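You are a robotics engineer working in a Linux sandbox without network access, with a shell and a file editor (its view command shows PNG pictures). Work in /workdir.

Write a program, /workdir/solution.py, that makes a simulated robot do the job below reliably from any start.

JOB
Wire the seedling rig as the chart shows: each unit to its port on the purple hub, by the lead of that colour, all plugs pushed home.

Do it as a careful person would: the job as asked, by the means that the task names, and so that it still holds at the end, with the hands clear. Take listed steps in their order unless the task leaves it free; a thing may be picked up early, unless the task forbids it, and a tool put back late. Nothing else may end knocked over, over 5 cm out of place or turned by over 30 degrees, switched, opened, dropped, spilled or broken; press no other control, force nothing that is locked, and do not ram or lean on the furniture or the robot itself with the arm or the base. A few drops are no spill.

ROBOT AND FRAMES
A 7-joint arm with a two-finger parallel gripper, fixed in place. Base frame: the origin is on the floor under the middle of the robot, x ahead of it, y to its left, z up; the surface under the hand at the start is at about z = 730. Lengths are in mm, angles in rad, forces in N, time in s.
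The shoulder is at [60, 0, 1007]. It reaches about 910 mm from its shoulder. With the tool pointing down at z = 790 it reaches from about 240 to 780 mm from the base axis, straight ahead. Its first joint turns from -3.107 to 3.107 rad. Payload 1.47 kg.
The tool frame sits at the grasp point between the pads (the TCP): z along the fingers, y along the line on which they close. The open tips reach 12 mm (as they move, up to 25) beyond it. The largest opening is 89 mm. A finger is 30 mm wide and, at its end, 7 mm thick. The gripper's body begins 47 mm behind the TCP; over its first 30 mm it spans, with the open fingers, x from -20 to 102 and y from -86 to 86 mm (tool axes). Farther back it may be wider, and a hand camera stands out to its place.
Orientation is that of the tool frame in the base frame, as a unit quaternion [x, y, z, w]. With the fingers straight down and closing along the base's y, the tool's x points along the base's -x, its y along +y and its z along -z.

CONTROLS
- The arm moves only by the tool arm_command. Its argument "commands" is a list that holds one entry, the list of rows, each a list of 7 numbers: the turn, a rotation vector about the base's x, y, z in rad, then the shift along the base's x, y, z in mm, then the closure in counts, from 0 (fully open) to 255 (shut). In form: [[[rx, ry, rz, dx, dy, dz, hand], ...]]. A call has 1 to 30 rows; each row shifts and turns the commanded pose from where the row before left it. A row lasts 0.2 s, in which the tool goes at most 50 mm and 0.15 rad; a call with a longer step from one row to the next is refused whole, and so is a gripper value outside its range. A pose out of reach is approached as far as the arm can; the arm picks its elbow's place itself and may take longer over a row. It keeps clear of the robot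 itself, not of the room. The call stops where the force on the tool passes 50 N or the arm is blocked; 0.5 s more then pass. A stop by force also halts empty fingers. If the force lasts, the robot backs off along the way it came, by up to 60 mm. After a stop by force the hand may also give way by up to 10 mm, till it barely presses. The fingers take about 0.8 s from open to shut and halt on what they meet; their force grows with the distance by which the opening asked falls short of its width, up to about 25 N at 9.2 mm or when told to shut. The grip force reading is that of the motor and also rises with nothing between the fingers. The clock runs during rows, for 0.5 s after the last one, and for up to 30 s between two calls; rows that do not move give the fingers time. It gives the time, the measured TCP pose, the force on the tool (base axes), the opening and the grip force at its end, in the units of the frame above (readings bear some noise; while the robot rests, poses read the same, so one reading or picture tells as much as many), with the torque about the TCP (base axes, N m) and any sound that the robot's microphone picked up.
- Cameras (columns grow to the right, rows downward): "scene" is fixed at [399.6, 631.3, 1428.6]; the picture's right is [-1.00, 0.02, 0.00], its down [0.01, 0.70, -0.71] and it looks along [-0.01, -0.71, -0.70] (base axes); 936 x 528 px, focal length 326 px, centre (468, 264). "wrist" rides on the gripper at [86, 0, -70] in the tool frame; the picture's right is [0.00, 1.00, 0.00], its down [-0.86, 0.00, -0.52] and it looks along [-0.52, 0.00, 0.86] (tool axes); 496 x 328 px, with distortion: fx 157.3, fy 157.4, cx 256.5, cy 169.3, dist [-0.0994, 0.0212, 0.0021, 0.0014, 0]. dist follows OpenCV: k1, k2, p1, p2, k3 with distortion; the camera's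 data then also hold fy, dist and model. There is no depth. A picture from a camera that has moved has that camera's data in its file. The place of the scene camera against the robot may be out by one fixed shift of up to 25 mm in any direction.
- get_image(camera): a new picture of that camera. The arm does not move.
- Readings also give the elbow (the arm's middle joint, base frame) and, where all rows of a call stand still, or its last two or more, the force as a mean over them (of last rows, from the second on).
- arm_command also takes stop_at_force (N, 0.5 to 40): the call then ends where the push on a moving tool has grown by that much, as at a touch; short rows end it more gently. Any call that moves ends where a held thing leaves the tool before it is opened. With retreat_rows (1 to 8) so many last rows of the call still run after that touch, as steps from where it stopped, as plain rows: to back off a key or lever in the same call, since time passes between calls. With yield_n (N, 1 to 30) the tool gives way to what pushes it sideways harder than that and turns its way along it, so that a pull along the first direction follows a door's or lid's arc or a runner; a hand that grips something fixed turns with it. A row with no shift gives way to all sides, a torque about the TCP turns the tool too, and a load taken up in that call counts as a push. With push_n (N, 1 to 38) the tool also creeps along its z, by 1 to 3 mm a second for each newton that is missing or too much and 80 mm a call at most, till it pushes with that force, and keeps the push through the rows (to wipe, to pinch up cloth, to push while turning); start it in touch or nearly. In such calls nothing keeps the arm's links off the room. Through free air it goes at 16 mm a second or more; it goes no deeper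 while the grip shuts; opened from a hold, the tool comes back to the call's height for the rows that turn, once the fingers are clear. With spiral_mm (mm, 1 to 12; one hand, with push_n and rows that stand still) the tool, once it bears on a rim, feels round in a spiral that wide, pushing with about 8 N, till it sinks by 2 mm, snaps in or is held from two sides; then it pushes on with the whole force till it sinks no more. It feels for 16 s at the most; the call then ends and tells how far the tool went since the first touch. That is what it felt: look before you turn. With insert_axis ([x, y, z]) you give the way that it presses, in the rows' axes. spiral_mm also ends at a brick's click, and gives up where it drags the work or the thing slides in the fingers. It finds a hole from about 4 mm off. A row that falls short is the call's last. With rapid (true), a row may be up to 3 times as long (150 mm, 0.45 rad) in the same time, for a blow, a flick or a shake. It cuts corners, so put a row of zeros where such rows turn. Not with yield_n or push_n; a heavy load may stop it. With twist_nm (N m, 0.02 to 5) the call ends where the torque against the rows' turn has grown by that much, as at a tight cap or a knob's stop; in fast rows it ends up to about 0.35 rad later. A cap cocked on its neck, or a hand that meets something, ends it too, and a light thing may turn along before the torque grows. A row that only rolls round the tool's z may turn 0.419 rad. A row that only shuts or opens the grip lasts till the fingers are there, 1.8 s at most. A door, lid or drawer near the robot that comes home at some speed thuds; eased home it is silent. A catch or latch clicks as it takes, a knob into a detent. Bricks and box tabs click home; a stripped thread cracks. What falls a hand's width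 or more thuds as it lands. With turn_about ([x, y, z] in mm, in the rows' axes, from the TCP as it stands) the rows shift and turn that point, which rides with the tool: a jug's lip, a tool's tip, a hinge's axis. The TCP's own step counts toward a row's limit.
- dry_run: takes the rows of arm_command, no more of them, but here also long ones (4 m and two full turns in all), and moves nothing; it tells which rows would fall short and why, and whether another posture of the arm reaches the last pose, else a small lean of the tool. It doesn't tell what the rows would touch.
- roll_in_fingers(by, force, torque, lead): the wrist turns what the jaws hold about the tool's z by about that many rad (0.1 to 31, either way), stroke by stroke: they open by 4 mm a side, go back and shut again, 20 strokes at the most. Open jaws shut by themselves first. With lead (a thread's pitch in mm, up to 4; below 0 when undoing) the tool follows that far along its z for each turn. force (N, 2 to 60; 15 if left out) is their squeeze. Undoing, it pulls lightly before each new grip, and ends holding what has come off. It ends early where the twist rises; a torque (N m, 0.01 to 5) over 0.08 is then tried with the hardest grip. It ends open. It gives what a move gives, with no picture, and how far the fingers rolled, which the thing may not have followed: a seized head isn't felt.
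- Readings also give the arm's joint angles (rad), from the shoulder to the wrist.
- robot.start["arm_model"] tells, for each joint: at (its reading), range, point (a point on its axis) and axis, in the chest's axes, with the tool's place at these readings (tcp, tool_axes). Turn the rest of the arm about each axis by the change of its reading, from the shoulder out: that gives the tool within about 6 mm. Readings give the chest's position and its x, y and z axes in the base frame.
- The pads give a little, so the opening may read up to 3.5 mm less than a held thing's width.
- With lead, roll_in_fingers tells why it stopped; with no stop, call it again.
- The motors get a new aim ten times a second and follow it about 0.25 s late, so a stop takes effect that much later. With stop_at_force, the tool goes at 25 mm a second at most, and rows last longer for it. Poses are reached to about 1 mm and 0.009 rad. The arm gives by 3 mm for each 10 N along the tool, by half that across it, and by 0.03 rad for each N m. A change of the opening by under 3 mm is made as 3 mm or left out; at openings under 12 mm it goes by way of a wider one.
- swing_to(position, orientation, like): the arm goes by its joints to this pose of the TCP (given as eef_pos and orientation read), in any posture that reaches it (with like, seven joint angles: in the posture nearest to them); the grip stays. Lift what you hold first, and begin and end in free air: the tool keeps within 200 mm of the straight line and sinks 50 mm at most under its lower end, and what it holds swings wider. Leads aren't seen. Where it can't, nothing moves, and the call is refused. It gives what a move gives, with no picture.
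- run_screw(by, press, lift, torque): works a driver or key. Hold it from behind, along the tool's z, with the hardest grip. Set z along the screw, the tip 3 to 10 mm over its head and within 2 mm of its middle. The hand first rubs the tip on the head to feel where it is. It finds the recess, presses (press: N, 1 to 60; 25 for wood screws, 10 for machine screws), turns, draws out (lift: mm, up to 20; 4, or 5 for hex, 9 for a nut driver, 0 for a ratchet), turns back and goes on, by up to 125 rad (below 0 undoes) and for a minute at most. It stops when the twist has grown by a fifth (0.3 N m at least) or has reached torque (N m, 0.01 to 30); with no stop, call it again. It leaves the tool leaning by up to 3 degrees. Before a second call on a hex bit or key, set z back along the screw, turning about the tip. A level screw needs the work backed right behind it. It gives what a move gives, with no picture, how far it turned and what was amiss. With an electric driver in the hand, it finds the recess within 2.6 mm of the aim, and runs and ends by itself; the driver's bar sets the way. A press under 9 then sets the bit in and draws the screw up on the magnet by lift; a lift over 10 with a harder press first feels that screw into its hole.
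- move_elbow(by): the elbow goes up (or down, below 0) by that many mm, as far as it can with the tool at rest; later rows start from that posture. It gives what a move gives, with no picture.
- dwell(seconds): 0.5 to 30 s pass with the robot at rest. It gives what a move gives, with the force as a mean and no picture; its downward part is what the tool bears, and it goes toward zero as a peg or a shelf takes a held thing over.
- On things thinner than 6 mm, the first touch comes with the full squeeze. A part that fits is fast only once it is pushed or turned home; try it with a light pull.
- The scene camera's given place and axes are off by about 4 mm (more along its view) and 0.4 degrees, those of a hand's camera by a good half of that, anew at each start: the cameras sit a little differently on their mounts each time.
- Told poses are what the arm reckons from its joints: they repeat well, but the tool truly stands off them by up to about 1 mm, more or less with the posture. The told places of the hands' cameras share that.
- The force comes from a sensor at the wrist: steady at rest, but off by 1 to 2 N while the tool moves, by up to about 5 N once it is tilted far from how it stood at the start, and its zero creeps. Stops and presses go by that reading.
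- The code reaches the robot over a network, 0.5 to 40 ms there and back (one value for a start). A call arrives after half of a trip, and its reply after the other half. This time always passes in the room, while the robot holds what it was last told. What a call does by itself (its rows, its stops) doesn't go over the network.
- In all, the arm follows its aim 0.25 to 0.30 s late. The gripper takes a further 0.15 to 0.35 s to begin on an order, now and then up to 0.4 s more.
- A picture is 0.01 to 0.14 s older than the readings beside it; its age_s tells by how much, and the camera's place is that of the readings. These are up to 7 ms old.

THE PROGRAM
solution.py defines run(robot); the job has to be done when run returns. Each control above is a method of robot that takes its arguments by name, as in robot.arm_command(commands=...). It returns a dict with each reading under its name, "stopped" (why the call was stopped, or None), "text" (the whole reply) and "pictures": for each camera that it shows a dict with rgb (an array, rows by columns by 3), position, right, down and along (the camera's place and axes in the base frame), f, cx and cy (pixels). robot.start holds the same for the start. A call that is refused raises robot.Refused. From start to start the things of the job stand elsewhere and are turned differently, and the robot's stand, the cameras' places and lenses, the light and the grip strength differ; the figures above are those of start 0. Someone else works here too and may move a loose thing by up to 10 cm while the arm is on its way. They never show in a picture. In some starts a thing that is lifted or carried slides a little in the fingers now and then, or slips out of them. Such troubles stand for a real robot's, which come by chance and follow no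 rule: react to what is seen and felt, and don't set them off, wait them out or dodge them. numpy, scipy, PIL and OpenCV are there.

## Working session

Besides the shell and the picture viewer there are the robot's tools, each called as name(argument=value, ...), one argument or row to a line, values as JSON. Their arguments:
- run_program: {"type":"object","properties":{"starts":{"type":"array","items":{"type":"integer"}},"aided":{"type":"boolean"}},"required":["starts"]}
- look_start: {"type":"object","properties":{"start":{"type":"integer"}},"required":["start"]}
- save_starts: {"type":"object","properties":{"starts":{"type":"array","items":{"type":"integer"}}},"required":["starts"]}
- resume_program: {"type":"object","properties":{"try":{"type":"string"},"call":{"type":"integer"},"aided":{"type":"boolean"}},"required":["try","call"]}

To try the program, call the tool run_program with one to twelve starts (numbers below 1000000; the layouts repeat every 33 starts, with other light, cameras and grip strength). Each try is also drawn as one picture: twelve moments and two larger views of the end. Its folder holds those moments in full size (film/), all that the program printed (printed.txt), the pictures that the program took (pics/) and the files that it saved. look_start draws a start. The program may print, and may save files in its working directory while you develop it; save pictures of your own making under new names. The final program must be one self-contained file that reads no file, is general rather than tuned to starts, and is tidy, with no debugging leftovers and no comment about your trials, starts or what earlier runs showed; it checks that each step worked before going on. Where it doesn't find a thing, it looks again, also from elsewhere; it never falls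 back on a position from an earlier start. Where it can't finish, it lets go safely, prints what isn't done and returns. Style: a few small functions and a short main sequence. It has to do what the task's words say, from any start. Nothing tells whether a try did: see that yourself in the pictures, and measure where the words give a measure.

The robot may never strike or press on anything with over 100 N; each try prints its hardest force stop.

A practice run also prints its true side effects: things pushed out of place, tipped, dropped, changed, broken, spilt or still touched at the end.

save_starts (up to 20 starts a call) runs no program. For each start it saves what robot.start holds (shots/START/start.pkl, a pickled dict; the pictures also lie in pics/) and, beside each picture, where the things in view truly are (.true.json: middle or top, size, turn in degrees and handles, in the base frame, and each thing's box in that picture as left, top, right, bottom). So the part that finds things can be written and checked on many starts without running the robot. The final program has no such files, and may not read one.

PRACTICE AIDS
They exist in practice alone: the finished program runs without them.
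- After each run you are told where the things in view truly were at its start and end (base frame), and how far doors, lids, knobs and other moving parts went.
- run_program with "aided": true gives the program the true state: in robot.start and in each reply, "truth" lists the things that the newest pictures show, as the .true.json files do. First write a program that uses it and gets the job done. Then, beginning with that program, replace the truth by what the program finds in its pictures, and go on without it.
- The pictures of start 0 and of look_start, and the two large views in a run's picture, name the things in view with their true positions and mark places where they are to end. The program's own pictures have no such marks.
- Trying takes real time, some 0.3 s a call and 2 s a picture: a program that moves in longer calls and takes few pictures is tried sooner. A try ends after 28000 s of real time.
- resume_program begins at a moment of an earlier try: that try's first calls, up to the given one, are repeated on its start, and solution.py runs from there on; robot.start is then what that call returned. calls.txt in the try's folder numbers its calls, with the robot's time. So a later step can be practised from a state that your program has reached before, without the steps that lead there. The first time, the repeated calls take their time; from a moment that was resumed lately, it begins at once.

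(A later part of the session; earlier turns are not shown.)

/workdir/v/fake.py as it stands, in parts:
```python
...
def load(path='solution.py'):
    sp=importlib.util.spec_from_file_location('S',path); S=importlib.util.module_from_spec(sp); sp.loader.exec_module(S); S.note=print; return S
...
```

run_program(
  starts=[0,1,3,5,7,12,14,15,21,24,30,31],
  aided=true,
)

```text
start 0: the program ran to its end; ended at 383 s after 292 calls; force stops 0; side effects: none; picture: runs/013_start0/film.png
truly, at the start (base frame, mm): red lead middle [614.0, 285.0, 732.0]; red plug middle [492.0, 302.0, 736.0], turned 91.0 degrees; red plug middle [493.0, 264.0, 736.0], turned 91.0 degrees; yellow lead middle [408.0, -264.0, 732.0]; yellow plug middle [344.0, -162.0, 736.0], turned 74.0 degrees; yellow plug middle [333.0, -198.0, 736.0], turned 74.0 degrees; blue lead middle [468.0, -472.0, 732.0]; blue plug middle [346.0, -454.0, 736.0], turned 91.0 degrees; blue plug middle [346.0, -492.0, 736.0], turned 91.0 degrees; green lead middle [428.0, 344.0, 732.0]; green plug middle [313.0, 386.0, 736.0], turned 77.0 degrees; green plug middle [304.0, 349.0, 736.0], turned 77.0 degrees; black lead middle [592.0, 491.0, 732.0]; black plug middle [477.0, 450.0, 736.0], turned 119.0 degrees; black plug middle [496.0, 417.0, 736.0], turned 119.0 degrees; white lead middle [485.0, -392.0, 732.0]
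truly, at the end (base frame, mm): red lead middle [479.0, 58.0, 787.0]; red plug middle [544.0, 165.0, 782.0], turned -69.0 degrees; red plug middle [453.0, 7.0, 782.0], turned 61.0 degrees; yellow lead middle [505.0, 114.0, 791.0]; yellow plug middle [544.0, 93.0, 781.0], turned 98.0 degrees; yellow plug middle [453.0, 95.0, 781.0], turned 135.0 degrees; blue lead middle [468.0, -472.0, 732.0]; green lead middle [413.0, -2.0, 770.0]; green plug middle [453.0, 51.0, 784.0], turned 114.0 degrees; black lead middle [592.0, 491.0, 732.0]; black plug middle [477.0, 450.0, 736.0], turned 119.0 degrees; black plug middle [496.0, 417.0, 736.0], turned 119.0 degrees; white lead middle [485.0, -392.0, 732.0]; wiring chart middle [783.0, 6.0, 863.0], turned -98.0 degrees
Stopped: the camera can't get there
Not plugged in: B, D, P1, P2, AIR, TANK, PUMP, FAN

start 1: the program ran to its end; ended at 1669 s after 1359 calls; force stops 0; side effects: none; picture: runs/013_start1/film.png
truly, at the start (base frame, mm): red lead middle [202.0, 557.0, 732.0]; red plug middle [186.0, 477.0, 736.0], turned 123.0 degrees; red plug middle [207.0, 446.0, 736.0], turned 123.0 degrees; yellow lead middle [535.0, 264.0, 738.0]; yellow plug middle [411.0, 278.0, 736.0], turned 102.0 degrees; yellow plug middle [419.0, 240.0, 736.0], turned 101.0 degrees; blue lead middle [689.0, 175.0, 732.0]; blue plug middle [634.0, 64.0, 736.0], turned 163.0 degrees; blue plug middle [671.0, 53.0, 736.0], turned 163.0 degrees; green lead middle [218.0, 610.0, 739.0]; green plug middle [123.0, 534.0, 736.0], turned 137.0 degrees; green plug middle [151.0, 509.0, 736.0], turned 137.0 degrees; black lead middle [112.0, 702.0, 732.0]; black plug middle [-9.0, 692.0, 736.0], turned 104.0 degrees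; black plug middle [0.0, 656.0, 736.0], turned 104.0 degrees; white lead middle [589.0, 284.0, 732.0]
truly, at the end (base frame, mm): red lead middle [363.0, 567.0, 787.0]; red plug middle [339.0, 643.0, 782.0], turned 32.0 degrees; red plug middle [386.0, 466.0, 781.0], turned -26.0 degrees; yellow lead middle [359.0, 539.0, 792.0]; yellow plug middle [324.0, 529.0, 782.0], turned 115.0 degrees; yellow plug middle [390.0, 592.0, 781.0], turned -58.0 degrees; blue lead middle [383.0, 506.0, 823.0]; blue plug middle [441.0, 541.0, 781.0], turned 122.0 degrees; blue plug middle [417.0, 435.0, 782.0], turned 160.0 degrees; green lead middle [375.0, 610.0, 789.0]; green plug middle [355.0, 498.0, 785.0], turned 121.0 degrees; green plug middle [476.0, 611.0, 738.0], turned -114.0 degrees; black lead middle [555.0, 414.0, 800.0]; black plug middle [542.0, 439.0, 783.0], turned -68.0 degrees; black plug middle [479.0, 373.0, 783.0], turned 117.0 degrees; white lead middle [480.0, 401.0, 802.0]
Not plugged in: B, TANK

start 3: the program ran to its end; ended at 606 s after 469 calls; force stops 0; side effects: none; picture: runs/013_start3/film.png
truly, at the start (base frame, mm): red lead middle [240.0, 573.0, 733.0]; red plug middle [174.0, 473.0, 736.0], turned 158.0 degrees; red plug middle [206.0, 452.0, 736.0], turned 156.0 degrees; yellow lead middle [618.0, 121.0, 732.0]; yellow plug middle [498.0, 96.0, 736.0], turned 111.0 degrees; yellow plug middle [511.0, 60.0, 736.0], turned 111.0 degrees; blue lead middle [826.0, 28.0, 734.0]; blue plug middle [701.0, 8.0, 736.0], turned 106.0 degrees; blue plug middle [719.0, -25.0, 736.0], turned 103.0 degrees; green lead middle [162.0, 574.0, 734.0]; green plug middle [54.0, 509.0, 736.0], turned 128.0 degrees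; green plug middle [81.0, 485.0, 736.0], turned 129.0 degrees; black lead middle [127.0, 708.0, 732.0]; black plug middle [58.0, 608.0, 736.0], turned 155.0 degrees; black plug middle [93.0, 591.0, 736.0], turned 155.0 degrees; white lead middle [739.0, 4.0, 732.0]
truly, at the end (base frame, mm): red lead middle [462.0, 456.0, 798.0]; red plug middle [422.0, 361.0, 781.0], turned 107.0 degrees; red plug middle [374.0, 537.0, 781.0], turned -12.0 degrees; yellow lead middle [367.0, 512.0, 800.0]; yellow plug middle [425.0, 486.0, 781.0], turned 150.0 degrees; yellow plug middle [359.0, 423.0, 781.0], turned 154.0 degrees; blue lead middle [590.0, -10.0, 732.0]; blue plug middle [637.0, 100.0, 736.0], turned 11.0 degrees; blue plug middle [493.0, 104.0, 736.0], turned 38.0 degrees; green lead middle [445.0, 372.0, 802.0]; green plug middle [390.0, 392.0, 781.0], turned 116.0 degrees; green plug middle [527.0, 384.0, 781.0], turned -31.0 degrees; black lead middle [127.0, 708.0, 732.0]; black plug middle [58.0, 608.0, 736.0], turned 155.0 degrees; black plug middle [93.0, 591.0, 736.0], turned 155.0 degrees; white lead middle [552.0, 312.0, 798.0]
Stopped: the camera can't get there
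Not plugged in: D, P2, AIR, PUMP

start 5: the program ran to its end; ended at 896 s after 639 calls; force stops 0; side effects: none; picture: runs/013_start5/film.png
truly, at the start (base frame, mm): red lead middle [228.0, 482.0, 732.0]; red plug middle [154.0, 418.0, 736.0], turned 100.0 degrees; red plug middle [161.0, 381.0, 736.0], turned 100.0 degrees; yellow lead middle [641.0, 127.0, 733.0]; yellow plug middle [529.0, 77.0, 736.0], turned 122.0 degrees; yellow plug middle [549.0, 45.0, 736.0], turned 123.0 degrees; blue lead middle [683.0, 70.0, 733.0]; blue plug middle [641.0, -51.0, 736.0], turned 169.0 degrees; blue plug middle [682.0, -48.0, 736.0], turned 166.0 degrees; green lead middle [238.0, 640.0, 733.0]; green plug middle [136.0, 571.0, 736.0], turned 132.0 degrees; green plug middle [163.0, 542.0, 736.0], turned 133.0 degrees; black lead middle [108.0, 562.0, 732.0]; black plug middle [12.0, 489.0, 736.0], turned 136.0 degrees; black plug middle [40.0, 463.0, 736.0], turned 136.0 degrees; white lead middle [746.0, 59.0, 734.0]
truly, at the end (base frame, mm): red lead middle [362.0, 390.0, 793.0]; red plug middle [386.0, 325.0, 784.0], turned 105.0 degrees; red plug middle [339.0, 501.0, 781.0], turned 116.0 degrees; yellow lead middle [328.0, 474.0, 794.0]; yellow plug middle [390.0, 450.0, 781.0], turned 122.0 degrees; yellow plug middle [324.0, 387.0, 782.0], turned 165.0 degrees; blue lead middle [437.0, 371.0, 801.0]; blue plug middle [440.0, 399.0, 781.0], turned -80.0 degrees; blue plug middle [417.0, 294.0, 781.0], turned 146.0 degrees; green lead middle [464.0, 376.0, 812.0]; green plug middle [355.0, 356.0, 782.0], turned 113.0 degrees; green plug middle [491.0, 349.0, 781.0], turned -148.0 degrees; black lead middle [501.0, 288.0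, 793.0]; black plug middle [542.0, 298.0, 783.0], turned -162.0 degrees; black plug middle [479.0, 230.0, 785.0], turned -51.0 degrees; white lead middle [529.0, 256.0, 798.0]
All twelve plugs are home.

start 7: the program ran to its end; ended at 608 s after 456 calls; force stops 0; side effects: none; picture: runs/013_start7/film.png
truly, at the start (base frame, mm): red lead middle [219.0, 482.0, 733.0]; red plug middle [156.0, 375.0, 736.0], turned 158.0 degrees; red plug middle [192.0, 362.0, 736.0], turned 159.0 degrees; yellow lead middle [738.0, 147.0, 734.0]; yellow plug middle [628.0, 92.0, 736.0], turned 124.0 degrees; yellow plug middle [650.0, 61.0, 736.0], turned 128.0 degrees; blue lead middle [760.0, 67.0, 732.0]; blue plug middle [726.0, -52.0, 736.0], turned 170.0 degrees; blue plug middle [763.0, -56.0, 736.0], turned 175.0 degrees; green lead middle [283.0, 567.0, 732.0]; green plug middle [164.0, 535.0, 736.0], turned 115.0 degrees; green plug middle [180.0, 501.0, 736.0], turned 118.0 degrees; black lead middle [159.0, 598.0, 732.0]; black plug middle [72.0, 514.0, 736.0], turned 143.0 degrees; black plug middle [102.0, 491.0, 736.0], turned 143.0 degrees; white lead middle [592.0, 92.0, 741.0]
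truly, at the end (base frame, mm): red lead middle [402.0, 341.0, 792.0]; red plug middle [374.0, 466.0, 782.0], turned -59.0 degrees; red plug middle [421.0, 290.0, 781.0], turned 95.0 degrees; yellow lead middle [352.0, 423.0, 795.0]; yellow plug middle [425.0, 415.0, 781.0], turned 92.0 degrees; yellow plug middle [359.0, 352.0, 781.0], turned 74.0 degrees; blue lead middle [760.0, 67.0, 732.0]; blue plug middle [725.0, -52.0, 736.0], turned 171.0 degrees; blue plug middle [763.0, -56.0, 736.0], turned 175.0 degrees; green lead middle [361.0, 331.0, 773.0]; green plug middle [390.0, 321.0, 781.0], turned 120.0 degrees; green plug middle [189.0, 361.0, 736.0], turned -118.0 degrees; black lead middle [159.0, 598.0, 732.0]; black plug middle [72.0, 514.0, 736.0], turned 143.0 degrees; black plug middle [102.0, 491.0, 736.0], turned 143.0 degrees; white lead middle [588.0, 94.0, 740.0]
Stopped: the camera can't get there
Not plugged in: D, P1, P2, AIR, TANK, PUMP, FAN

start 12: the program ran to its end; ended at 848 s after 654 calls; force stops 0; side effects: none; picture: runs/013_start12/film.png
truly, at the start (base frame, mm): red lead middle [191.0, 448.0, 732.0]; red plug middle [156.0, 332.0, 736.0], turned 167.0 degrees; red plug middle [193.0, 323.0, 736.0], turned 167.0 degrees; yellow lead middle [508.0, 184.0, 752.0]; yellow plug middle [467.0, 84.0, 736.0], turned 155.0 degrees; yellow plug middle [501.0, 68.0, 736.0], turned 155.0 degrees; blue lead middle [608.0, 42.0, 732.0]; blue plug middle [564.0, -74.0, 736.0], turned 169.0 degrees; blue plug middle [602.0, -81.0, 736.0], turned 168.0 degrees; green lead middle [152.0, 570.0, 732.0]; green plug middle [63.0, 485.0, 736.0], turned 142.0 degrees; green plug middle [93.0, 462.0, 736.0], turned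 142.0 degrees; black lead middle [116.0, 665.0, 732.0]; black plug middle [9.0, 608.0, 736.0], turned 127.0 degrees; black plug middle [32.0, 577.0, 736.0], turned 127.0 degrees; white lead middle [646.0, 105.0, 734.0]
truly, at the end (base frame, mm): red lead middle [362.0, 375.0, 796.0]; red plug middle [386.0, 325.0, 781.0], turned 104.0 degrees; red plug middle [339.0, 501.0, 781.0], turned 148.0 degrees; yellow lead middle [317.0, 468.0, 790.0]; yellow plug middle [389.0, 450.0, 781.0], turned 73.0 degrees; yellow plug middle [324.0, 388.0, 782.0], turned 162.0 degrees; blue lead middle [423.0, 369.0, 792.0]; blue plug middle [417.0, 294.0, 785.0], turned 149.0 degrees; blue plug middle [440.0, 399.0, 782.0], turned 37.0 degrees; green lead middle [444.0, 382.0, 806.0]; green plug middle [355.0, 356.0, 781.0], turned 110.0 degrees; green plug middle [491.0, 349.0, 781.0], turned -53.0 degrees; black lead middle [483.0, 318.0, 799.0]; black plug middle [542.0, 297.0, 784.0], turned 22.0 degrees; black plug middle [479.0, 231.0, 783.0], turned 159.0 degrees; white lead middle [496.0, 280.0, 793.0]
All twelve plugs are home.

start 14: the program ran to its end; ended at 1005 s after 748 calls; force stops 1, the hardest at 50 N; side effects: none; picture: runs/013_start14/film.png
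truly, at the start (base frame, mm): red lead middle [395.0, 68.0, 732.0]; red plug middle [335.0, 35.0, 736.0], turned 59.0 degrees; red plug middle [315.0, 2.0, 736.0], turned 59.0 degrees; yellow lead middle [439.0, -370.0, 740.0]; yellow plug middle [321.0, -355.0, 736.0], turned 92.0 degrees; yellow plug middle [323.0, -393.0, 736.0], turned 92.0 degrees; blue lead middle [438.0, -621.0, 732.0]; blue plug middle [316.0, -602.0, 736.0], turned 90.0 degrees; blue plug middle [316.0, -640.0, 736.0], turned 90.0 degrees; green lead middle [450.0, 190.0, 732.0]; green plug middle [329.0, 162.0, 736.0], turned 112.0 degrees; green plug middle [343.0, 127.0, 736.0], turned 112.0 degrees; black lead middle [584.0, 341.0, 732.0]; black plug middle [464.0, 328.0, 736.0], turned 105.0 degrees; black plug middle [474.0, 291.0, 736.0], turned 105.0 degrees; white lead middle [469.0, -473.0, 732.0]
truly, at the end (base frame, mm): red lead middle [377.0, -58.0, 757.0]; red plug middle [453.0, -143.0, 781.0], turned 36.0 degrees; yellow lead middle [510.0, -2.0, 790.0]; yellow plug middle [544.0, -57.0, 781.0], turned 60.0 degrees; yellow plug middle [453.0, -55.0, 781.0], turned 117.0 degrees; blue lead middle [372.0, -478.0, 733.0]; blue plug middle [296.0, -601.0, 736.0], turned 145.0 degrees; blue plug middle [323.0, -344.0, 736.0], turned 10.0 degrees; green lead middle [547.0, -162.0, 802.0]; green plug middle [544.0, -201.0, 781.0], turned 64.0 degrees; green plug middle [453.0, -99.0, 781.0], turned 68.0 degrees; black lead middle [584.0, 341.0, 732.0]; black plug middle [464.0, 328.0, 736.0], turned 105.0 degrees; black plug middle [474.0, 291.0, 736.0], turned 105.0 degrees; white lead middle [515.0, -283.0, 796.0]; white plug middle [544.0, -345.0, 783.0], turned -166.0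 degrees
Stopped: the camera can't get there
Not plugged in: D, P2, SOIL, AIR, PUMP

start 15: the program ran to its end; ended at 848 s after 645 calls; force stops 0; side effects: none; picture: runs/013_start15/film.png
truly, at the start (base frame, mm): red lead middle [117.0, 541.0, 733.0]; red plug middle [77.0, 424.0, 736.0], turned 168.0 degrees; red plug middle [114.0, 418.0, 736.0], turned 170.0 degrees; yellow lead middle [514.0, 150.0, 732.0]; yellow plug middle [408.0, 83.0, 736.0], turned 148.0 degrees; yellow plug middle [440.0, 63.0, 736.0], turned 148.0 degrees; blue lead middle [721.0, 17.0, 732.0]; blue plug middle [610.0, -36.0, 736.0], turned 125.0 degrees; blue plug middle [632.0, -68.0, 736.0], turned 125.0 degrees; green lead middle [77.0, 587.0, 733.0]; green plug middle [-17.0, 504.0, 736.0], turned 139.0 degrees; green plug middle [13.0, 484.0, 736.0], turned 143.0 degrees; black lead middle [182.0, 624.0, 732.0]; black plug middle [84.0, 554.0, 736.0], turned 135.0 degrees; black plug middle [111.0, 527.0, 736.0], turned 136.0 degrees; white lead middle [659.0, 124.0, 732.0]
truly, at the end (base frame, mm): red lead middle [321.0, 416.0, 789.0]; red plug middle [303.0, 537.0, 781.0], turned -18.0 degrees; red plug middle [350.0, 360.0, 781.0], turned 109.0 degrees; yellow lead middle [292.0, 509.0, 789.0]; yellow plug middle [288.0, 423.0, 781.0], turned -172.0 degrees; yellow plug middle [354.0, 486.0, 781.0], turned -84.0 degrees; blue lead middle [362.0, 409.0, 800.0]; blue plug middle [382.0, 329.0, 784.0], turned 159.0 degrees; blue plug middle [405.0, 435.0, 781.0], turned 147.0 degrees; green lead middle [375.0, 375.0, 794.0]; green plug middle [319.0, 392.0, 781.0], turned 103.0 degrees; green plug middle [456.0, 384.0, 781.0],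 turned -46.0 degrees; black lead middle [195.0, 515.0, 737.0]; black plug middle [94.0, 451.0, 736.0], turned 125.0 degrees; black plug middle [101.0, 441.0, 736.0], turned 125.0 degrees; white lead middle [508.0, 332.0, 808.0]
Not plugged in: P2, PUMP

start 21: the program ran to its end; ended at 892 s after 695 calls; force stops 0; side effects: none; picture: runs/013_start21/film.png
truly, at the start (base frame, mm): red lead middle [343.0, 346.0, 761.0]; red plug middle [227.0, 336.0, 736.0], turned 110.0 degrees; red plug middle [239.0, 301.0, 736.0], turned 110.0 degrees; yellow lead middle [738.0, 195.0, 732.0]; yellow plug middle [656.0, 105.0, 736.0], turned 154.0 degrees; yellow plug middle [690.0, 88.0, 736.0], turned 154.0 degrees; blue lead middle [688.0, -32.0, 732.0]; blue plug middle [628.0, -140.0, 736.0], turned 160.0 degrees; blue plug middle [663.0, -153.0, 736.0], turned 160.0 degrees; green lead middle [253.0, 478.0, 732.0]; green plug middle [139.0, 430.0, 736.0], turned 122.0 degrees; green plug middle [159.0, 398.0, 736.0], turned 122.0 degrees; black lead middle [163.0, 589.0, 732.0]; black plug middle [68.0, 514.0, 736.0], turned 138.0 degrees; black plug middle [96.0, 488.0, 736.0], turned 138.0 degrees; white lead middle [644.0, 39.0, 733.0]
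truly, at the end (base frame, mm): red lead middle [417.0, 358.0, 800.0]; red plug middle [421.0, 290.0, 782.0], turned 111.0 degrees; red plug middle [374.0, 466.0, 782.0], turned -161.0 degrees; yellow lead middle [368.0, 438.0, 788.0]; yellow plug middle [359.0, 352.0, 781.0], turned 164.0 degrees; yellow plug middle [425.0, 415.0, 781.0], turned -72.0 degrees; blue lead middle [431.0, 338.0, 796.0]; blue plug middle [452.0, 258.0, 781.0], turned 151.0 degrees; blue plug middle [476.0, 364.0, 781.0], turned 167.0 degrees; green lead middle [435.0, 316.0, 799.0]; green plug middle [390.0, 321.0, 784.0], turned 139.0 degrees; green plug middle [527.0, 313.0, 781.0], turned 23.0 degrees; black lead middle [559.0, 291.0, 804.0]; black plug middle [514.0, 196.0, 783.0], turned 161.0 degrees; black plug middle [578.0, 262.0, 783.0], turned -163.0 degrees; white lead middle [574.0, 280.0, 795.0]
All twelve plugs are home.

start 24: the program ran to its end; ended at 634 s after 487 calls; force stops 0; side effects: none; picture: runs/013_start24/film.png
truly, at the start (base frame, mm): red lead middle [326.0, 449.0, 741.0]; red plug middle [213.0, 442.0, 736.0], turned 103.0 degrees; red plug middle [222.0, 405.0, 736.0], turned 103.0 degrees; yellow lead middle [649.0, 126.0, 732.0]; yellow plug middle [533.0, 80.0, 736.0], turned 133.0 degrees; yellow plug middle [559.0, 52.0, 736.0], turned 133.0 degrees; blue lead middle [735.0, 32.0, 734.0]; blue plug middle [693.0, -84.0, 736.0], turned 172.0 degrees; blue plug middle [728.0, -90.0, 736.0], turned 167.0 degrees; green lead middle [269.0, 551.0, 732.0]; green plug middle [156.0, 501.0, 736.0], turned 123.0 degrees; green plug middle [177.0, 469.0, 736.0], turned 123.0 degrees; black lead middle [306.0, 696.0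, 732.0]; black plug middle [188.0, 667.0, 736.0], turned 113.0 degrees; black plug middle [203.0, 632.0, 736.0], turned 113.0 degrees; white lead middle [726.0, 12.0, 734.0]
truly, at the end (base frame, mm): red lead middle [429.0, 427.0, 787.0]; red plug middle [457.0, 325.0, 781.0], turned 103.0 degrees; red plug middle [409.0, 501.0, 781.0], turned 174.0 degrees; yellow lead middle [429.0, 412.0, 794.0]; yellow plug middle [460.0, 451.0, 782.0], turned -49.0 degrees; yellow plug middle [394.0, 387.0, 781.0], turned 164.0 degrees; blue lead middle [503.0, 206.0, 749.0]; blue plug middle [408.0, 260.0, 736.0], turned -131.0 degrees; blue plug middle [415.0, 278.0, 736.0], turned 45.0 degrees; green lead middle [533.0, 376.0, 803.0]; green plug middle [562.0, 348.0, 785.0], turned 126.0 degrees; green plug middle [426.0, 356.0, 781.0], turned 120.0 degrees; black lead middle [180.0, 603.0, 732.0]; black plug middle [148.0, 453.0, 736.0], turned 171.0 degrees; black plug middle [209.0, 538.0, 736.0], turned 144.0 degrees; white lead middle [584.0, 241.0, 797.0]
Stopped: the camera can't get there
Not plugged in: D, P2, AIR, PUMP

start 30: the program ran to its end; ended at 825 s after 633 calls; force stops 1, the hardest at 50 N; side effects: none; picture: runs/013_start30/film.png
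truly, at the start (base frame, mm): red lead middle [192.0, 525.0, 732.0]; red plug middle [175.0, 451.0, 736.0], turned 110.0 degrees; red plug middle [188.0, 416.0, 736.0], turned 110.0 degrees; yellow lead middle [564.0, 182.0, 733.0]; yellow plug middle [446.0, 148.0, 736.0], turned 113.0 degrees; yellow plug middle [462.0, 114.0, 736.0], turned 117.0 degrees; blue lead middle [802.0, 192.0, 732.0]; blue plug middle [723.0, 97.0, 736.0], turned 149.0 degrees; blue plug middle [755.0, 78.0, 736.0], turned 149.0 degrees; green lead middle [102.0, 650.0, 733.0]; green plug middle [46.0, 540.0, 736.0], turned 165.0 degrees; green plug middle [83.0, 528.0, 736.0], turned 156.0 degrees; black lead middle [124.0, 651.0, 734.0]; black plug middle [3.0, 627.0, 736.0], turned 110.0 degrees; black plug middle [23.0, 585.0, 736.0], turned 111.0 degrees; white lead middle [623.0, 159.0, 733.0]
truly, at the end (base frame, mm): red lead middle [319.0, 479.0, 783.0]; red plug middle [386.0, 396.0, 781.0], turned 111.0 degrees; red plug middle [339.0, 572.0, 781.0], turned 172.0 degrees; yellow lead middle [315.0, 543.0, 805.0]; yellow plug middle [389.0, 521.0, 781.0], turned 139.0 degrees; yellow plug middle [324.0, 458.0, 781.0], turned 175.0 degrees; blue lead middle [395.0, 442.0, 799.0]; blue plug middle [417.0, 365.0, 781.0], turned 173.0 degrees; blue plug middle [440.0, 470.0, 781.0], turned 168.0 degrees; green lead middle [465.0, 436.0, 806.0]; green plug middle [491.0, 419.0, 781.0], turned 133.0 degrees; green plug middle [355.0, 427.0, 782.0], turned 120.0 degrees; black lead middle [567.0, 310.0, 794.0]; black plug middle [479.0, 302.0, 783.0], turned 111.0 degrees; black plug middle [542.0, 368.0, 783.0], turned 176.0 degrees; white lead middle [512.0, 339.0, 800.0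]
All twelve plugs are home.

start 31: the program ran to its end; ended at 570 s after 430 calls; force stops 0; side effects: none; picture: runs/013_start31/film.png
truly, at the start (base frame, mm): red lead middle [177.0, 508.0, 734.0]; red plug middle [92.0, 430.0, 736.0], turned 125.0 degrees; red plug middle [113.0, 399.0, 736.0], turned 125.0 degrees; yellow lead middle [488.0, 138.0, 732.0]; yellow plug middle [388.0, 177.0, 736.0], turned 140.0 degrees; yellow plug middle [417.0, 153.0, 736.0], turned 140.0 degrees; blue lead middle [810.0, 115.0, 732.0]; blue plug middle [700.0, 58.0, 736.0], turned 126.0 degrees; blue plug middle [723.0, 27.0, 736.0], turned 126.0 degrees; green lead middle [148.0, 523.0, 732.0]; green plug middle [31.0, 485.0, 736.0], turned 117.0 degrees; green plug middle [48.0, 451.0, 736.0], turned 117.0 degrees; black lead middle [59.0, 696.0, 732.0]; black plug middle [-37.0, 622.0, 736.0], turned 137.0 degrees; black plug middle [-9.0, 596.0, 736.0], turned 137.0 degrees; white lead middle [534.0, 107.0, 733.0]
truly, at the end (base frame, mm): red lead middle [397.0, 470.0, 813.0]; red plug middle [351.0, 361.0, 781.0], turned 109.0 degrees; red plug middle [303.0, 537.0, 781.0], turned -34.0 degrees; yellow lead middle [369.0, 423.0, 787.0]; yellow plug middle [289.0, 423.0, 782.0], turned -174.0 degrees; yellow plug middle [354.0, 486.0, 781.0], turned 129.0 degrees; blue lead middle [597.0, 132.0, 732.0]; blue plug middle [423.0, 104.0, 736.0], turned 90.0 degrees; blue plug middle [723.0, 18.0, 736.0], turned -151.0 degrees; green lead middle [390.0, 379.0, 791.0]; green plug middle [456.0, 384.0, 781.0], turned -64.0 degrees; green plug middle [320.0, 392.0, 781.0], turned 114.0 degrees; black lead middle [59.0, 696.0, 732.0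]; black plug middle [-37.0, 622.0, 736.0], turned 137.0 degrees; black plug middle [-8.0, 595.0, 736.0], turned 137.0 degrees; white lead middle [451.0, 288.0, 794.0]
Stopped: the camera can't get there
Not plugged in: D, P2, AIR, PUMP
```

```bash
cd /workdir; cat > v/sum.sh <<'E'
#!/bin/bash
# one line per attempt
grep -v "^  #" /workdir/runs/$1/log.txt | awk '
/^(PLAN|SHIFT|DRAW|MEND)/{flush(); gsub(/\.[0-9],/,","); gsub(/ s[01]\.[0-9]*\)/,")"); gsub(/,6 h/," h"); sub(/PLAN /,""); sub(/lean /,"L"); sub(/mess /,"m"); sub(/ land /," @"); printf "\n%s", $0; next}
/^tap/{nt++; next}
/^push/{np++; gsub(/[][,]/,""); lf=$NF; F=$9; next}
/^hover/{flush(); $1="";$3="";$4=""; gsub(/  +/," "); printf " |%s", $0; next}
/^deck/{printf " d%s", $2; nt=0; next}
/^(TROUBLE|LOST)/{flush(); $2=""; sub(/TROUBLE /,"T:"); printf " %s", substr($0,1,34); next}
/^press/{flush(); printf " press w%s", $3; next}
/^EVENT/{flush(); printf " [%s %s]", $2, $3; next}
/^search/{flush(); if ($0 ~ /\[\]/) printf " s0"; next}
function flush(){ if(nt) printf " t%d", nt; if(np) printf " p%d(%s,F%s)", np, lf, F; nt=0; np=0}
END{flush(); print ""}'
E
chmod +x v/sum.sh; for s in 0 5 7; do echo "== $s"; v/sum.sh 013_start$s | cut -c1-230; done; tail -5 runs/013_start0/log.txt | cut -c1-250
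```

```text
== 0

red C (40,279 h-3.12) L30 m0.0 @282.0 | 11 err(a-0.1 b-0.3 z-0.8 tilt2 dir-0.0) d-1.1 t1 p14(5.5,F14.0) [#55 snap] p1(2.8,F11.0)
SHIFT red SOIL (-91,157 h2.01) L17 m0.0
red SOIL (-128,237 h2.05) L52 m0.0 @-260.0 | 16 err(a-1.1 b0.3 z2.7 tilt1 dir-3.1) d2.0 t1 p15(5.8,F13.8) [#114 snap] p1(2.6,F9.9)
yellow A (-116,-184 h2.87) L52 m0.0 @-150.0 | 21 err(a-0.6 b-0.0 z-1.8 tilt2 dir-0.0) d-1.4 t1 p15(5.7,F14.0) [#159 snap] p1(1.6,F13.3)
yellow LIGHT (-78,-42 h-1.00) L58 m0.0 @-260.0 | 24 err(a-0.4 b-0.3 z-0.5 tilt2 dir-0.2) d-0.4 t1 p15(5.3,F15.4) [#203 snap] p1(1.2,F10.4)
green B (-139,399 h2.92) L58 m0.0 @-194.0 | 29 err(a0.4 b-0.3 z-1.1 tilt2 dir0.0) d-0.6 t1 p19(2.2,F20.8) press w6.5 p18(5.9,F33.5) T: the plug did not snap in LOST  no loose plug was found
== 5

red C (-96,251 h2.53) L52 m0.0 @282.0 | 11 err(a-0.1 b-0.2 z1.3 tilt0 dir0.0) d1.8 t1 p17(4.0,F13.9) [#58 snap] p1(3.2,F16.3)
red SOIL (-75,184 h0.87) L58 m0.01 @260.0 | 14 err(a-1.4 b-0.2 z1.0 tilt1 dir-0.0) d0.8 t1 p15(6.0,F14.4) [#100 snap] p1(1.7,F9.7)
yellow A (-80,-291 h2.92) L52 m0.0 @-150.0 | 19 err(a-0.7 b-0.4 z-0.2 tilt0 dir-0.0) d0.2 t1 p16(3.4,F14.8) [#146 snap] p1(3.2,F17.0)
SHIFT yellow LIGHT (-120,12 h-2.18) L17 m0.0
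yellow LIGHT (-128,-113 h-1.85) L58 m0.0 @-260.0 | 24 err(a-0.1 b0.4 z0.1 tilt0 dir-0.6) d-0.1 t1 p16(5.7,F14.9) [#201 snap] p1(1.5,F9.7)
green B (-0,371 h3.12) L30 m0.0 @-194.0 | 29 err(a-0.9 b-0.4 z-1.2 tilt2 dir-0.1) d-0.8 t1 p15(5.5,F14.9) [#250 snap] p1(3.0,F12.5)
SHIFT green TANK (-123,-172 h-2.27) L17 m0.0
green TANK (-153,270 h2.29) L52 m0.0 @-260.0 | 34 err(a-0.7 b-0.2 z1.3 tilt1 dir1.9) d1.2 t1 p14(5.6,F14.4) [#311 snap] p1(1.9,F8.8) s0
SHIFT white P1 (-28,-342 h2.57) L17 m0.02
white P1 (-55,-386 h-3.14) L30 m0.22 @194.0 | 42  d-0.8 t1 p11(6.0,F14.4) [#369 snap] p1(3.0,F11.3) s0 s0 s0
white FAN (-165,180 h2.44) L52 m0.0 @-260.0 | 48  d1.3 t1 p18(4.0,F20.2) press w6.0 p5(11.8,F7.8) [#430 snap] p1(10.9,F8.0)
blue D (-47,-451 h-2.48) L58 m0.0 @238.0 | 53 err(a-1.3 b0.5 z-0.0 tilt1 dir-0.1) d0.1 t1 p15(5.1,F11.0) [#479 snap] p1(1.6,F9.7)
blue AIR (-113,232 h2.01) L52 m0.0 @-260.0 | 56 err(a-0.7 b0.8 z1.1 tilt1 dir2.8) d1.5 t1 p16(5.7,F16.6) [#521 snap] p1(2.1,F12.8)
black P2 (-149,402 h-3.13) L58 m0.0 @150.0 T: the arm can't bring the plug th
black P2 (-144,88 h1.85) L58 m0.0 @150.0 | 64 err(a-0.4 b-0.1 z-0.1 tilt0 dir-2.7) d0.6 t1 p18(3.4,F19.3) [#589 snap] p1(2.2,F20.1)
black PUMP (-131,4 h0.89) L58 m0.0 @-260.0 | 67 err(a-0.5 b-0.3 z0.3 tilt1 dir1.4) d1.2 t1 p12(6.4,F14.2) [#629 snap] p1(2.3,F8.9)
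== 7

red C (-108,235 h-2.73) L58 m0.0 @282.0 | 11 err(a-0.1 b0.5 z-0.1 tilt4 dir-0.1) d-0.4 t11 p20(3.6,F17.5) [#84 snap] p1(-0.8,F11.2)
SHIFT red SOIL (-103,124 h2.10) L17 m0.0
red SOIL (-127,236 h2.03) L52 m0.0 @260.0 | 16 err(a-0.6 b0.1 z1.3 tilt1 dir-3.1) d1.2 t1 p17(5.8,F14.1) [#144 snap] p1(2.2,F9.5)
SHIFT yellow A (4,-302 h3.03) L17 m0.0
yellow A (-130,-209 h2.16) L58 m0.0 @-150.0 | 23 err(a0.7 b-0.2 z1.1 tilt1 dir-0.2) d1.3 t6 p16(5.9,F18.3) [#217 snap] p1(1.6,F11.8)
SHIFT yellow LIGHT (-103,-163 h-2.18) L17 m0.0
SHIFT yellow LIGHT (-127,-122 h-2.27) L17 m0.0
SHIFT yellow LIGHT (-102,-180 h-1.99) L17 m0.0 LOST  no plug can be taken
DRAW OUT yellow A -150.0 [#280 pop] | 32 err(a2.3 b-0.5 z-3.6 tilt3 dir2.1) d-3.4 t3 p19(5.9,F18.2) [#316 snap] p1(1.6,F12.8)
yellow LIGHT (-150,-85 h-2.14) L52 m0.0 @260.0 | 35 err(a-0.7 b-0.7 z-0.5 tilt3 dir-0.5) d-0.6 t1 p17(5.6,F14.7) [#357 snap] p1(1.0,F10.9)
green B (-6,376 h2.81) L38 m0.01 @326.0 | 40 err(a-0.7 b-0.5 z0.4 tilt1 dir0.0) d-0.1 t1 p18(3.1,F20.1) press w5.9 p4(11.7,F7.9) [#417 snap] p1(10.5,F7.6) LOST  no loose plug was found
DRAW OUT green B 326.0 T: the arm found no way there LOST  no loose plug was found
DRAW OUT green B 326.0 T: the arm found no way there LOST  no loose plug was found
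DRAW OUT green B 326.0 T: the arm found no way there LOST  no loose plug was found
DRAW OUT green B 326.0 T: the arm found no way there LOST  no loose plug was found
DRAW OUT green B 326.0 T: the arm found no way there LOST  no loose plug was found
DRAW OUT green B 326.0 T: the arm found no way there LOST  no loose plug was found
DRAW OUT green B 326.0 T: the arm found no way there LOST  no loose plug was found
DRAW OUT green B 326.0 T: the arm found no way there
  #289 arm_c 1  t 377.7 real 493 [431.1, 45.8, 805.6] F [-0.47, 0.42, -0.56] w 24.5 q [1.24, 0.32, -1.46, 2.87, -1.06, -0.62, -2.43]  
  #290 arm_c 5  t 379.2 real 494 [425.8, 45.0, 893.0] F [0.2, 0.4, -0.6] w 24.5 q [1.74, 0.52, -2.1, 2.66, -1.78, -0.76, -1.68]  
LOST green no loose plug was found
  #291 arm_c 1  t 382.3 real 497 [425.9, 45.0, 892.9] F [-0.35, 0.58, -0.5] w 24.5 q [1.74, 0.52, -2.09, 2.66, -1.78, -0.76, -1.67]  
  #292 arm_c 2  t 383.2 real 498 [420.2, 44.6, 901.0] F [-0.2, 0.4, -0.6] w 24.5 q [1.75, 0.56, -2.12, 2.65, -1.82, -0.81, -1.63]  
```

```bash
cd /workdir && awk '/^PLAN green B/{p=1} p&&/^push/{print} /^TROUBLE/{if(p)exit}' runs/013_start0/log.txt | sed -n '8,40p' | cut -c6-90; echo; awk '/^PLAN red C/{p=1} p&&/^push/{print} /^PLAN red SOIL/{exit}' runs/013_start5/log.txt | tail -10 | cut -c6-90; echo;  awk '/^PLAN yellow A/{p=1} p&&/^push/{print} /^PLAN yellow LIGHT/{exit}' runs/013_start0/log.txt | tail -8 | cut -c6-90; python - <<'P'
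import pickle,numpy as np
D=pickle.load(open('runs/013_start0/data.pkl','rb'))
for i,e in enumerate(D['log']):
    for t in e['truth'] or []:
        if t['name']=='green plug' and t['tilt']<30: print(i,t)
P
```

```text
[-20.07, 59.38, 78.44, -2.85, -0.57] [-1.0, -0.1, 6.7] left 8.0
[-20.07, 59.58, 77.84, -2.85, -0.57] [-0.9, -0.1, 8.8] left 7.4
[-20.07, 59.58, 77.84, -2.85, -0.57] [-0.9, -0.1, 8.8] left 7.4
[-19.97, 59.48, 77.34, -2.85, -0.57] [-1.2, -0.1, 10.8] left 6.9
[-20.07, 59.48, 77.24, -2.85, -0.57] [0.2, -0.1, 10.7] left 6.8
[-20.07, 59.48, 76.74, -2.85, -0.58] [-0.5, -0.7, 12.4] left 6.3
[-20.17, 59.57, 76.34, -2.85, -0.58] [-1.6, -0.5, 15.0] left 5.9
[-20.17, 59.47, 75.94, -2.85, -0.58] [-0.7, -0.1, 16.2] left 5.5
[-20.37, 59.17, 74.24, -2.85, -0.58] [-0.3, 0.2, 15.4] left 3.8
[-20.27, 59.37, 73.94, -2.85, -0.58] [-0.9, -0.0, 16.8] left 3.5
[-20.17, 59.27, 73.24, -2.85, -0.59] [-1.3, 0.1, 19.1] left 2.8
[-20.27, 59.27, 72.64, -2.85, -0.59] [-1.3, 1.7, 20.8] left 2.2
[0.51, 66.04, 98.54, -2.85, 0.0] [-0.0, 0.1, 0.0] left 12.2
[0.61, 65.94, 98.54, -2.85, 0.0] [-0.4, -0.0, 2.6] left 12.2
[0.41, 65.84, 98.54, -2.85, 0.0] [0.0, 0.1, 6.4] left 12.2
[0.41, 65.74, 98.54, -2.85, -0.0] [-0.1, 0.3, 9.0] left 12.2
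[0.41, 65.94, 98.54, -2.85, -0.0] [-0.4, -0.9, 10.9] left 12.2
[0.51, 65.54, 98.34, -2.85, -0.0] [-0.8, 0.2, 15.1] left 12.0
[0.61, 65.74, 97.94, -2.85, -0.0] [-1.3, -0.3, 17.0] left 11.6
[0.51, 65.34, 97.84, -2.85, -0.01] [-0.4, -0.0, 19.7] left 11.5
[0.51, 65.34, 97.74, -2.85, -0.01] [-0.6, -0.6, 21.4] left 11.4
[0.31, 65.44, 97.74, -2.85, -0.01] [0.7, -0.6, 23.5] left 11.4
[0.81, 65.24, 97.64, -2.85, -0.01] [0.2, -0.5, 25.9] left 11.3
[0.91, 65.04, 97.64, -2.85, -0.01] [0.0, -0.6, 27.9] left 11.3
[1.21, 64.84, 96.14, -2.85, -0.01] [-0.5, -0.8, 28.4] left 9.8
[0.71, 64.54, 94.84, -2.85, -0.01] [0.8, 1.1, 27.8] left 8.5
[1.01, 64.74, 93.24, -2.85, -0.01] [-0.5, -0.3, 28.2] left 6.9
[1.01, 64.64, 92.64, -2.85, -0.01] [-0.7, -0.0, 29.8] left 6.3
[0.91, 64.64, 92.44, -2.85, -0.01] [0.3, 0.2, 31.7] left 6.1
[0.91, 64.64, 92.24, -2.85, -0.01] [-0.1, -0.0, 33.5] left 5.9

[-19.43, 33.62, 74.68, 2.59, -0.67] [1.5, 0.2, 4.8] left 8.2
[-19.57, 33.48, 74.18, 2.59, -0.67] [-1.4, -0.5, 8.6] left 7.7
[-19.57, 33.48, 74.18, 2.59, -0.67] [-1.4, -0.5, 8.6] left 7.7
[-19.71, 33.48, 74.08, 2.59, -0.67] [-0.3, -0.1, 9.1] left 7.6
[-19.57, 33.62, 73.58, 2.59, -0.68] [-1.5, -0.1, 11.0] left 7.1
[-19.5, 33.69, 73.08, 2.59, -0.68] [-1.6, -0.3, 12.5] left 6.6
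[-19.78, 33.55, 72.28, 2.59, -0.68] [-1.2, 0.2, 14.0] left 5.8
[-19.36, 33.55, 70.58, 2.59, -0.68] [0.5, -0.1, 12.4] left 4.1
[-19.43, 33.48, 70.48, 2.59, -0.68] [0.4, 0.6, 13.9] left 4.0
[-19.57, 33.62, 69.68, 2.59, -0.68] [0.1, 0.4, 16.3] left 3.2

[-15.07, 92.79, 77.04, -2.29, -0.67] [-0.8, -0.8, 7.5] left 7.4
[-14.87, 92.89, 76.54, -2.29, -0.67] [-1.5, -0.8, 10.0] left 6.9
[-14.87, 92.89, 76.54, -2.29, -0.67] [-1.5, -0.8, 10.0] left 6.9
[-14.98, 93.09, 76.44, -2.29, -0.67] [-0.3, -1.1, 10.2] left 6.8
[-15.18, 93.09, 75.64, -2.29, -0.67] [-1.3, 0.6, 12.3] left 6.0
[-15.07, 92.99, 75.24, -2.29, -0.68] [-1.9, 1.0, 14.3] left 5.6
[-15.07, 92.89, 75.34, -2.29, -0.68] [-0.2, -0.7, 14.0] left 5.7
[-15.87, 92.19, 71.24, -2.29, -0.67] [-1.2, -0.3, 13.3] left 1.6
28 {'name': 'green plug', 'centre': [327.0, -293.0, 773.0], 'size': [12.0, 12.0, 50.0], 'yaw': -137.0, 'tilt': 7, 'foot_top_z': [747.0, 799.0]}
29 {'name': 'green plug', 'centre': [455.0, 45.0, 801.0], 'size': [12.0, 12.0, 50.0], 'yaw': 109.0, 'tilt': 2, 'foot_top_z': [776.0, 827.0]}
```

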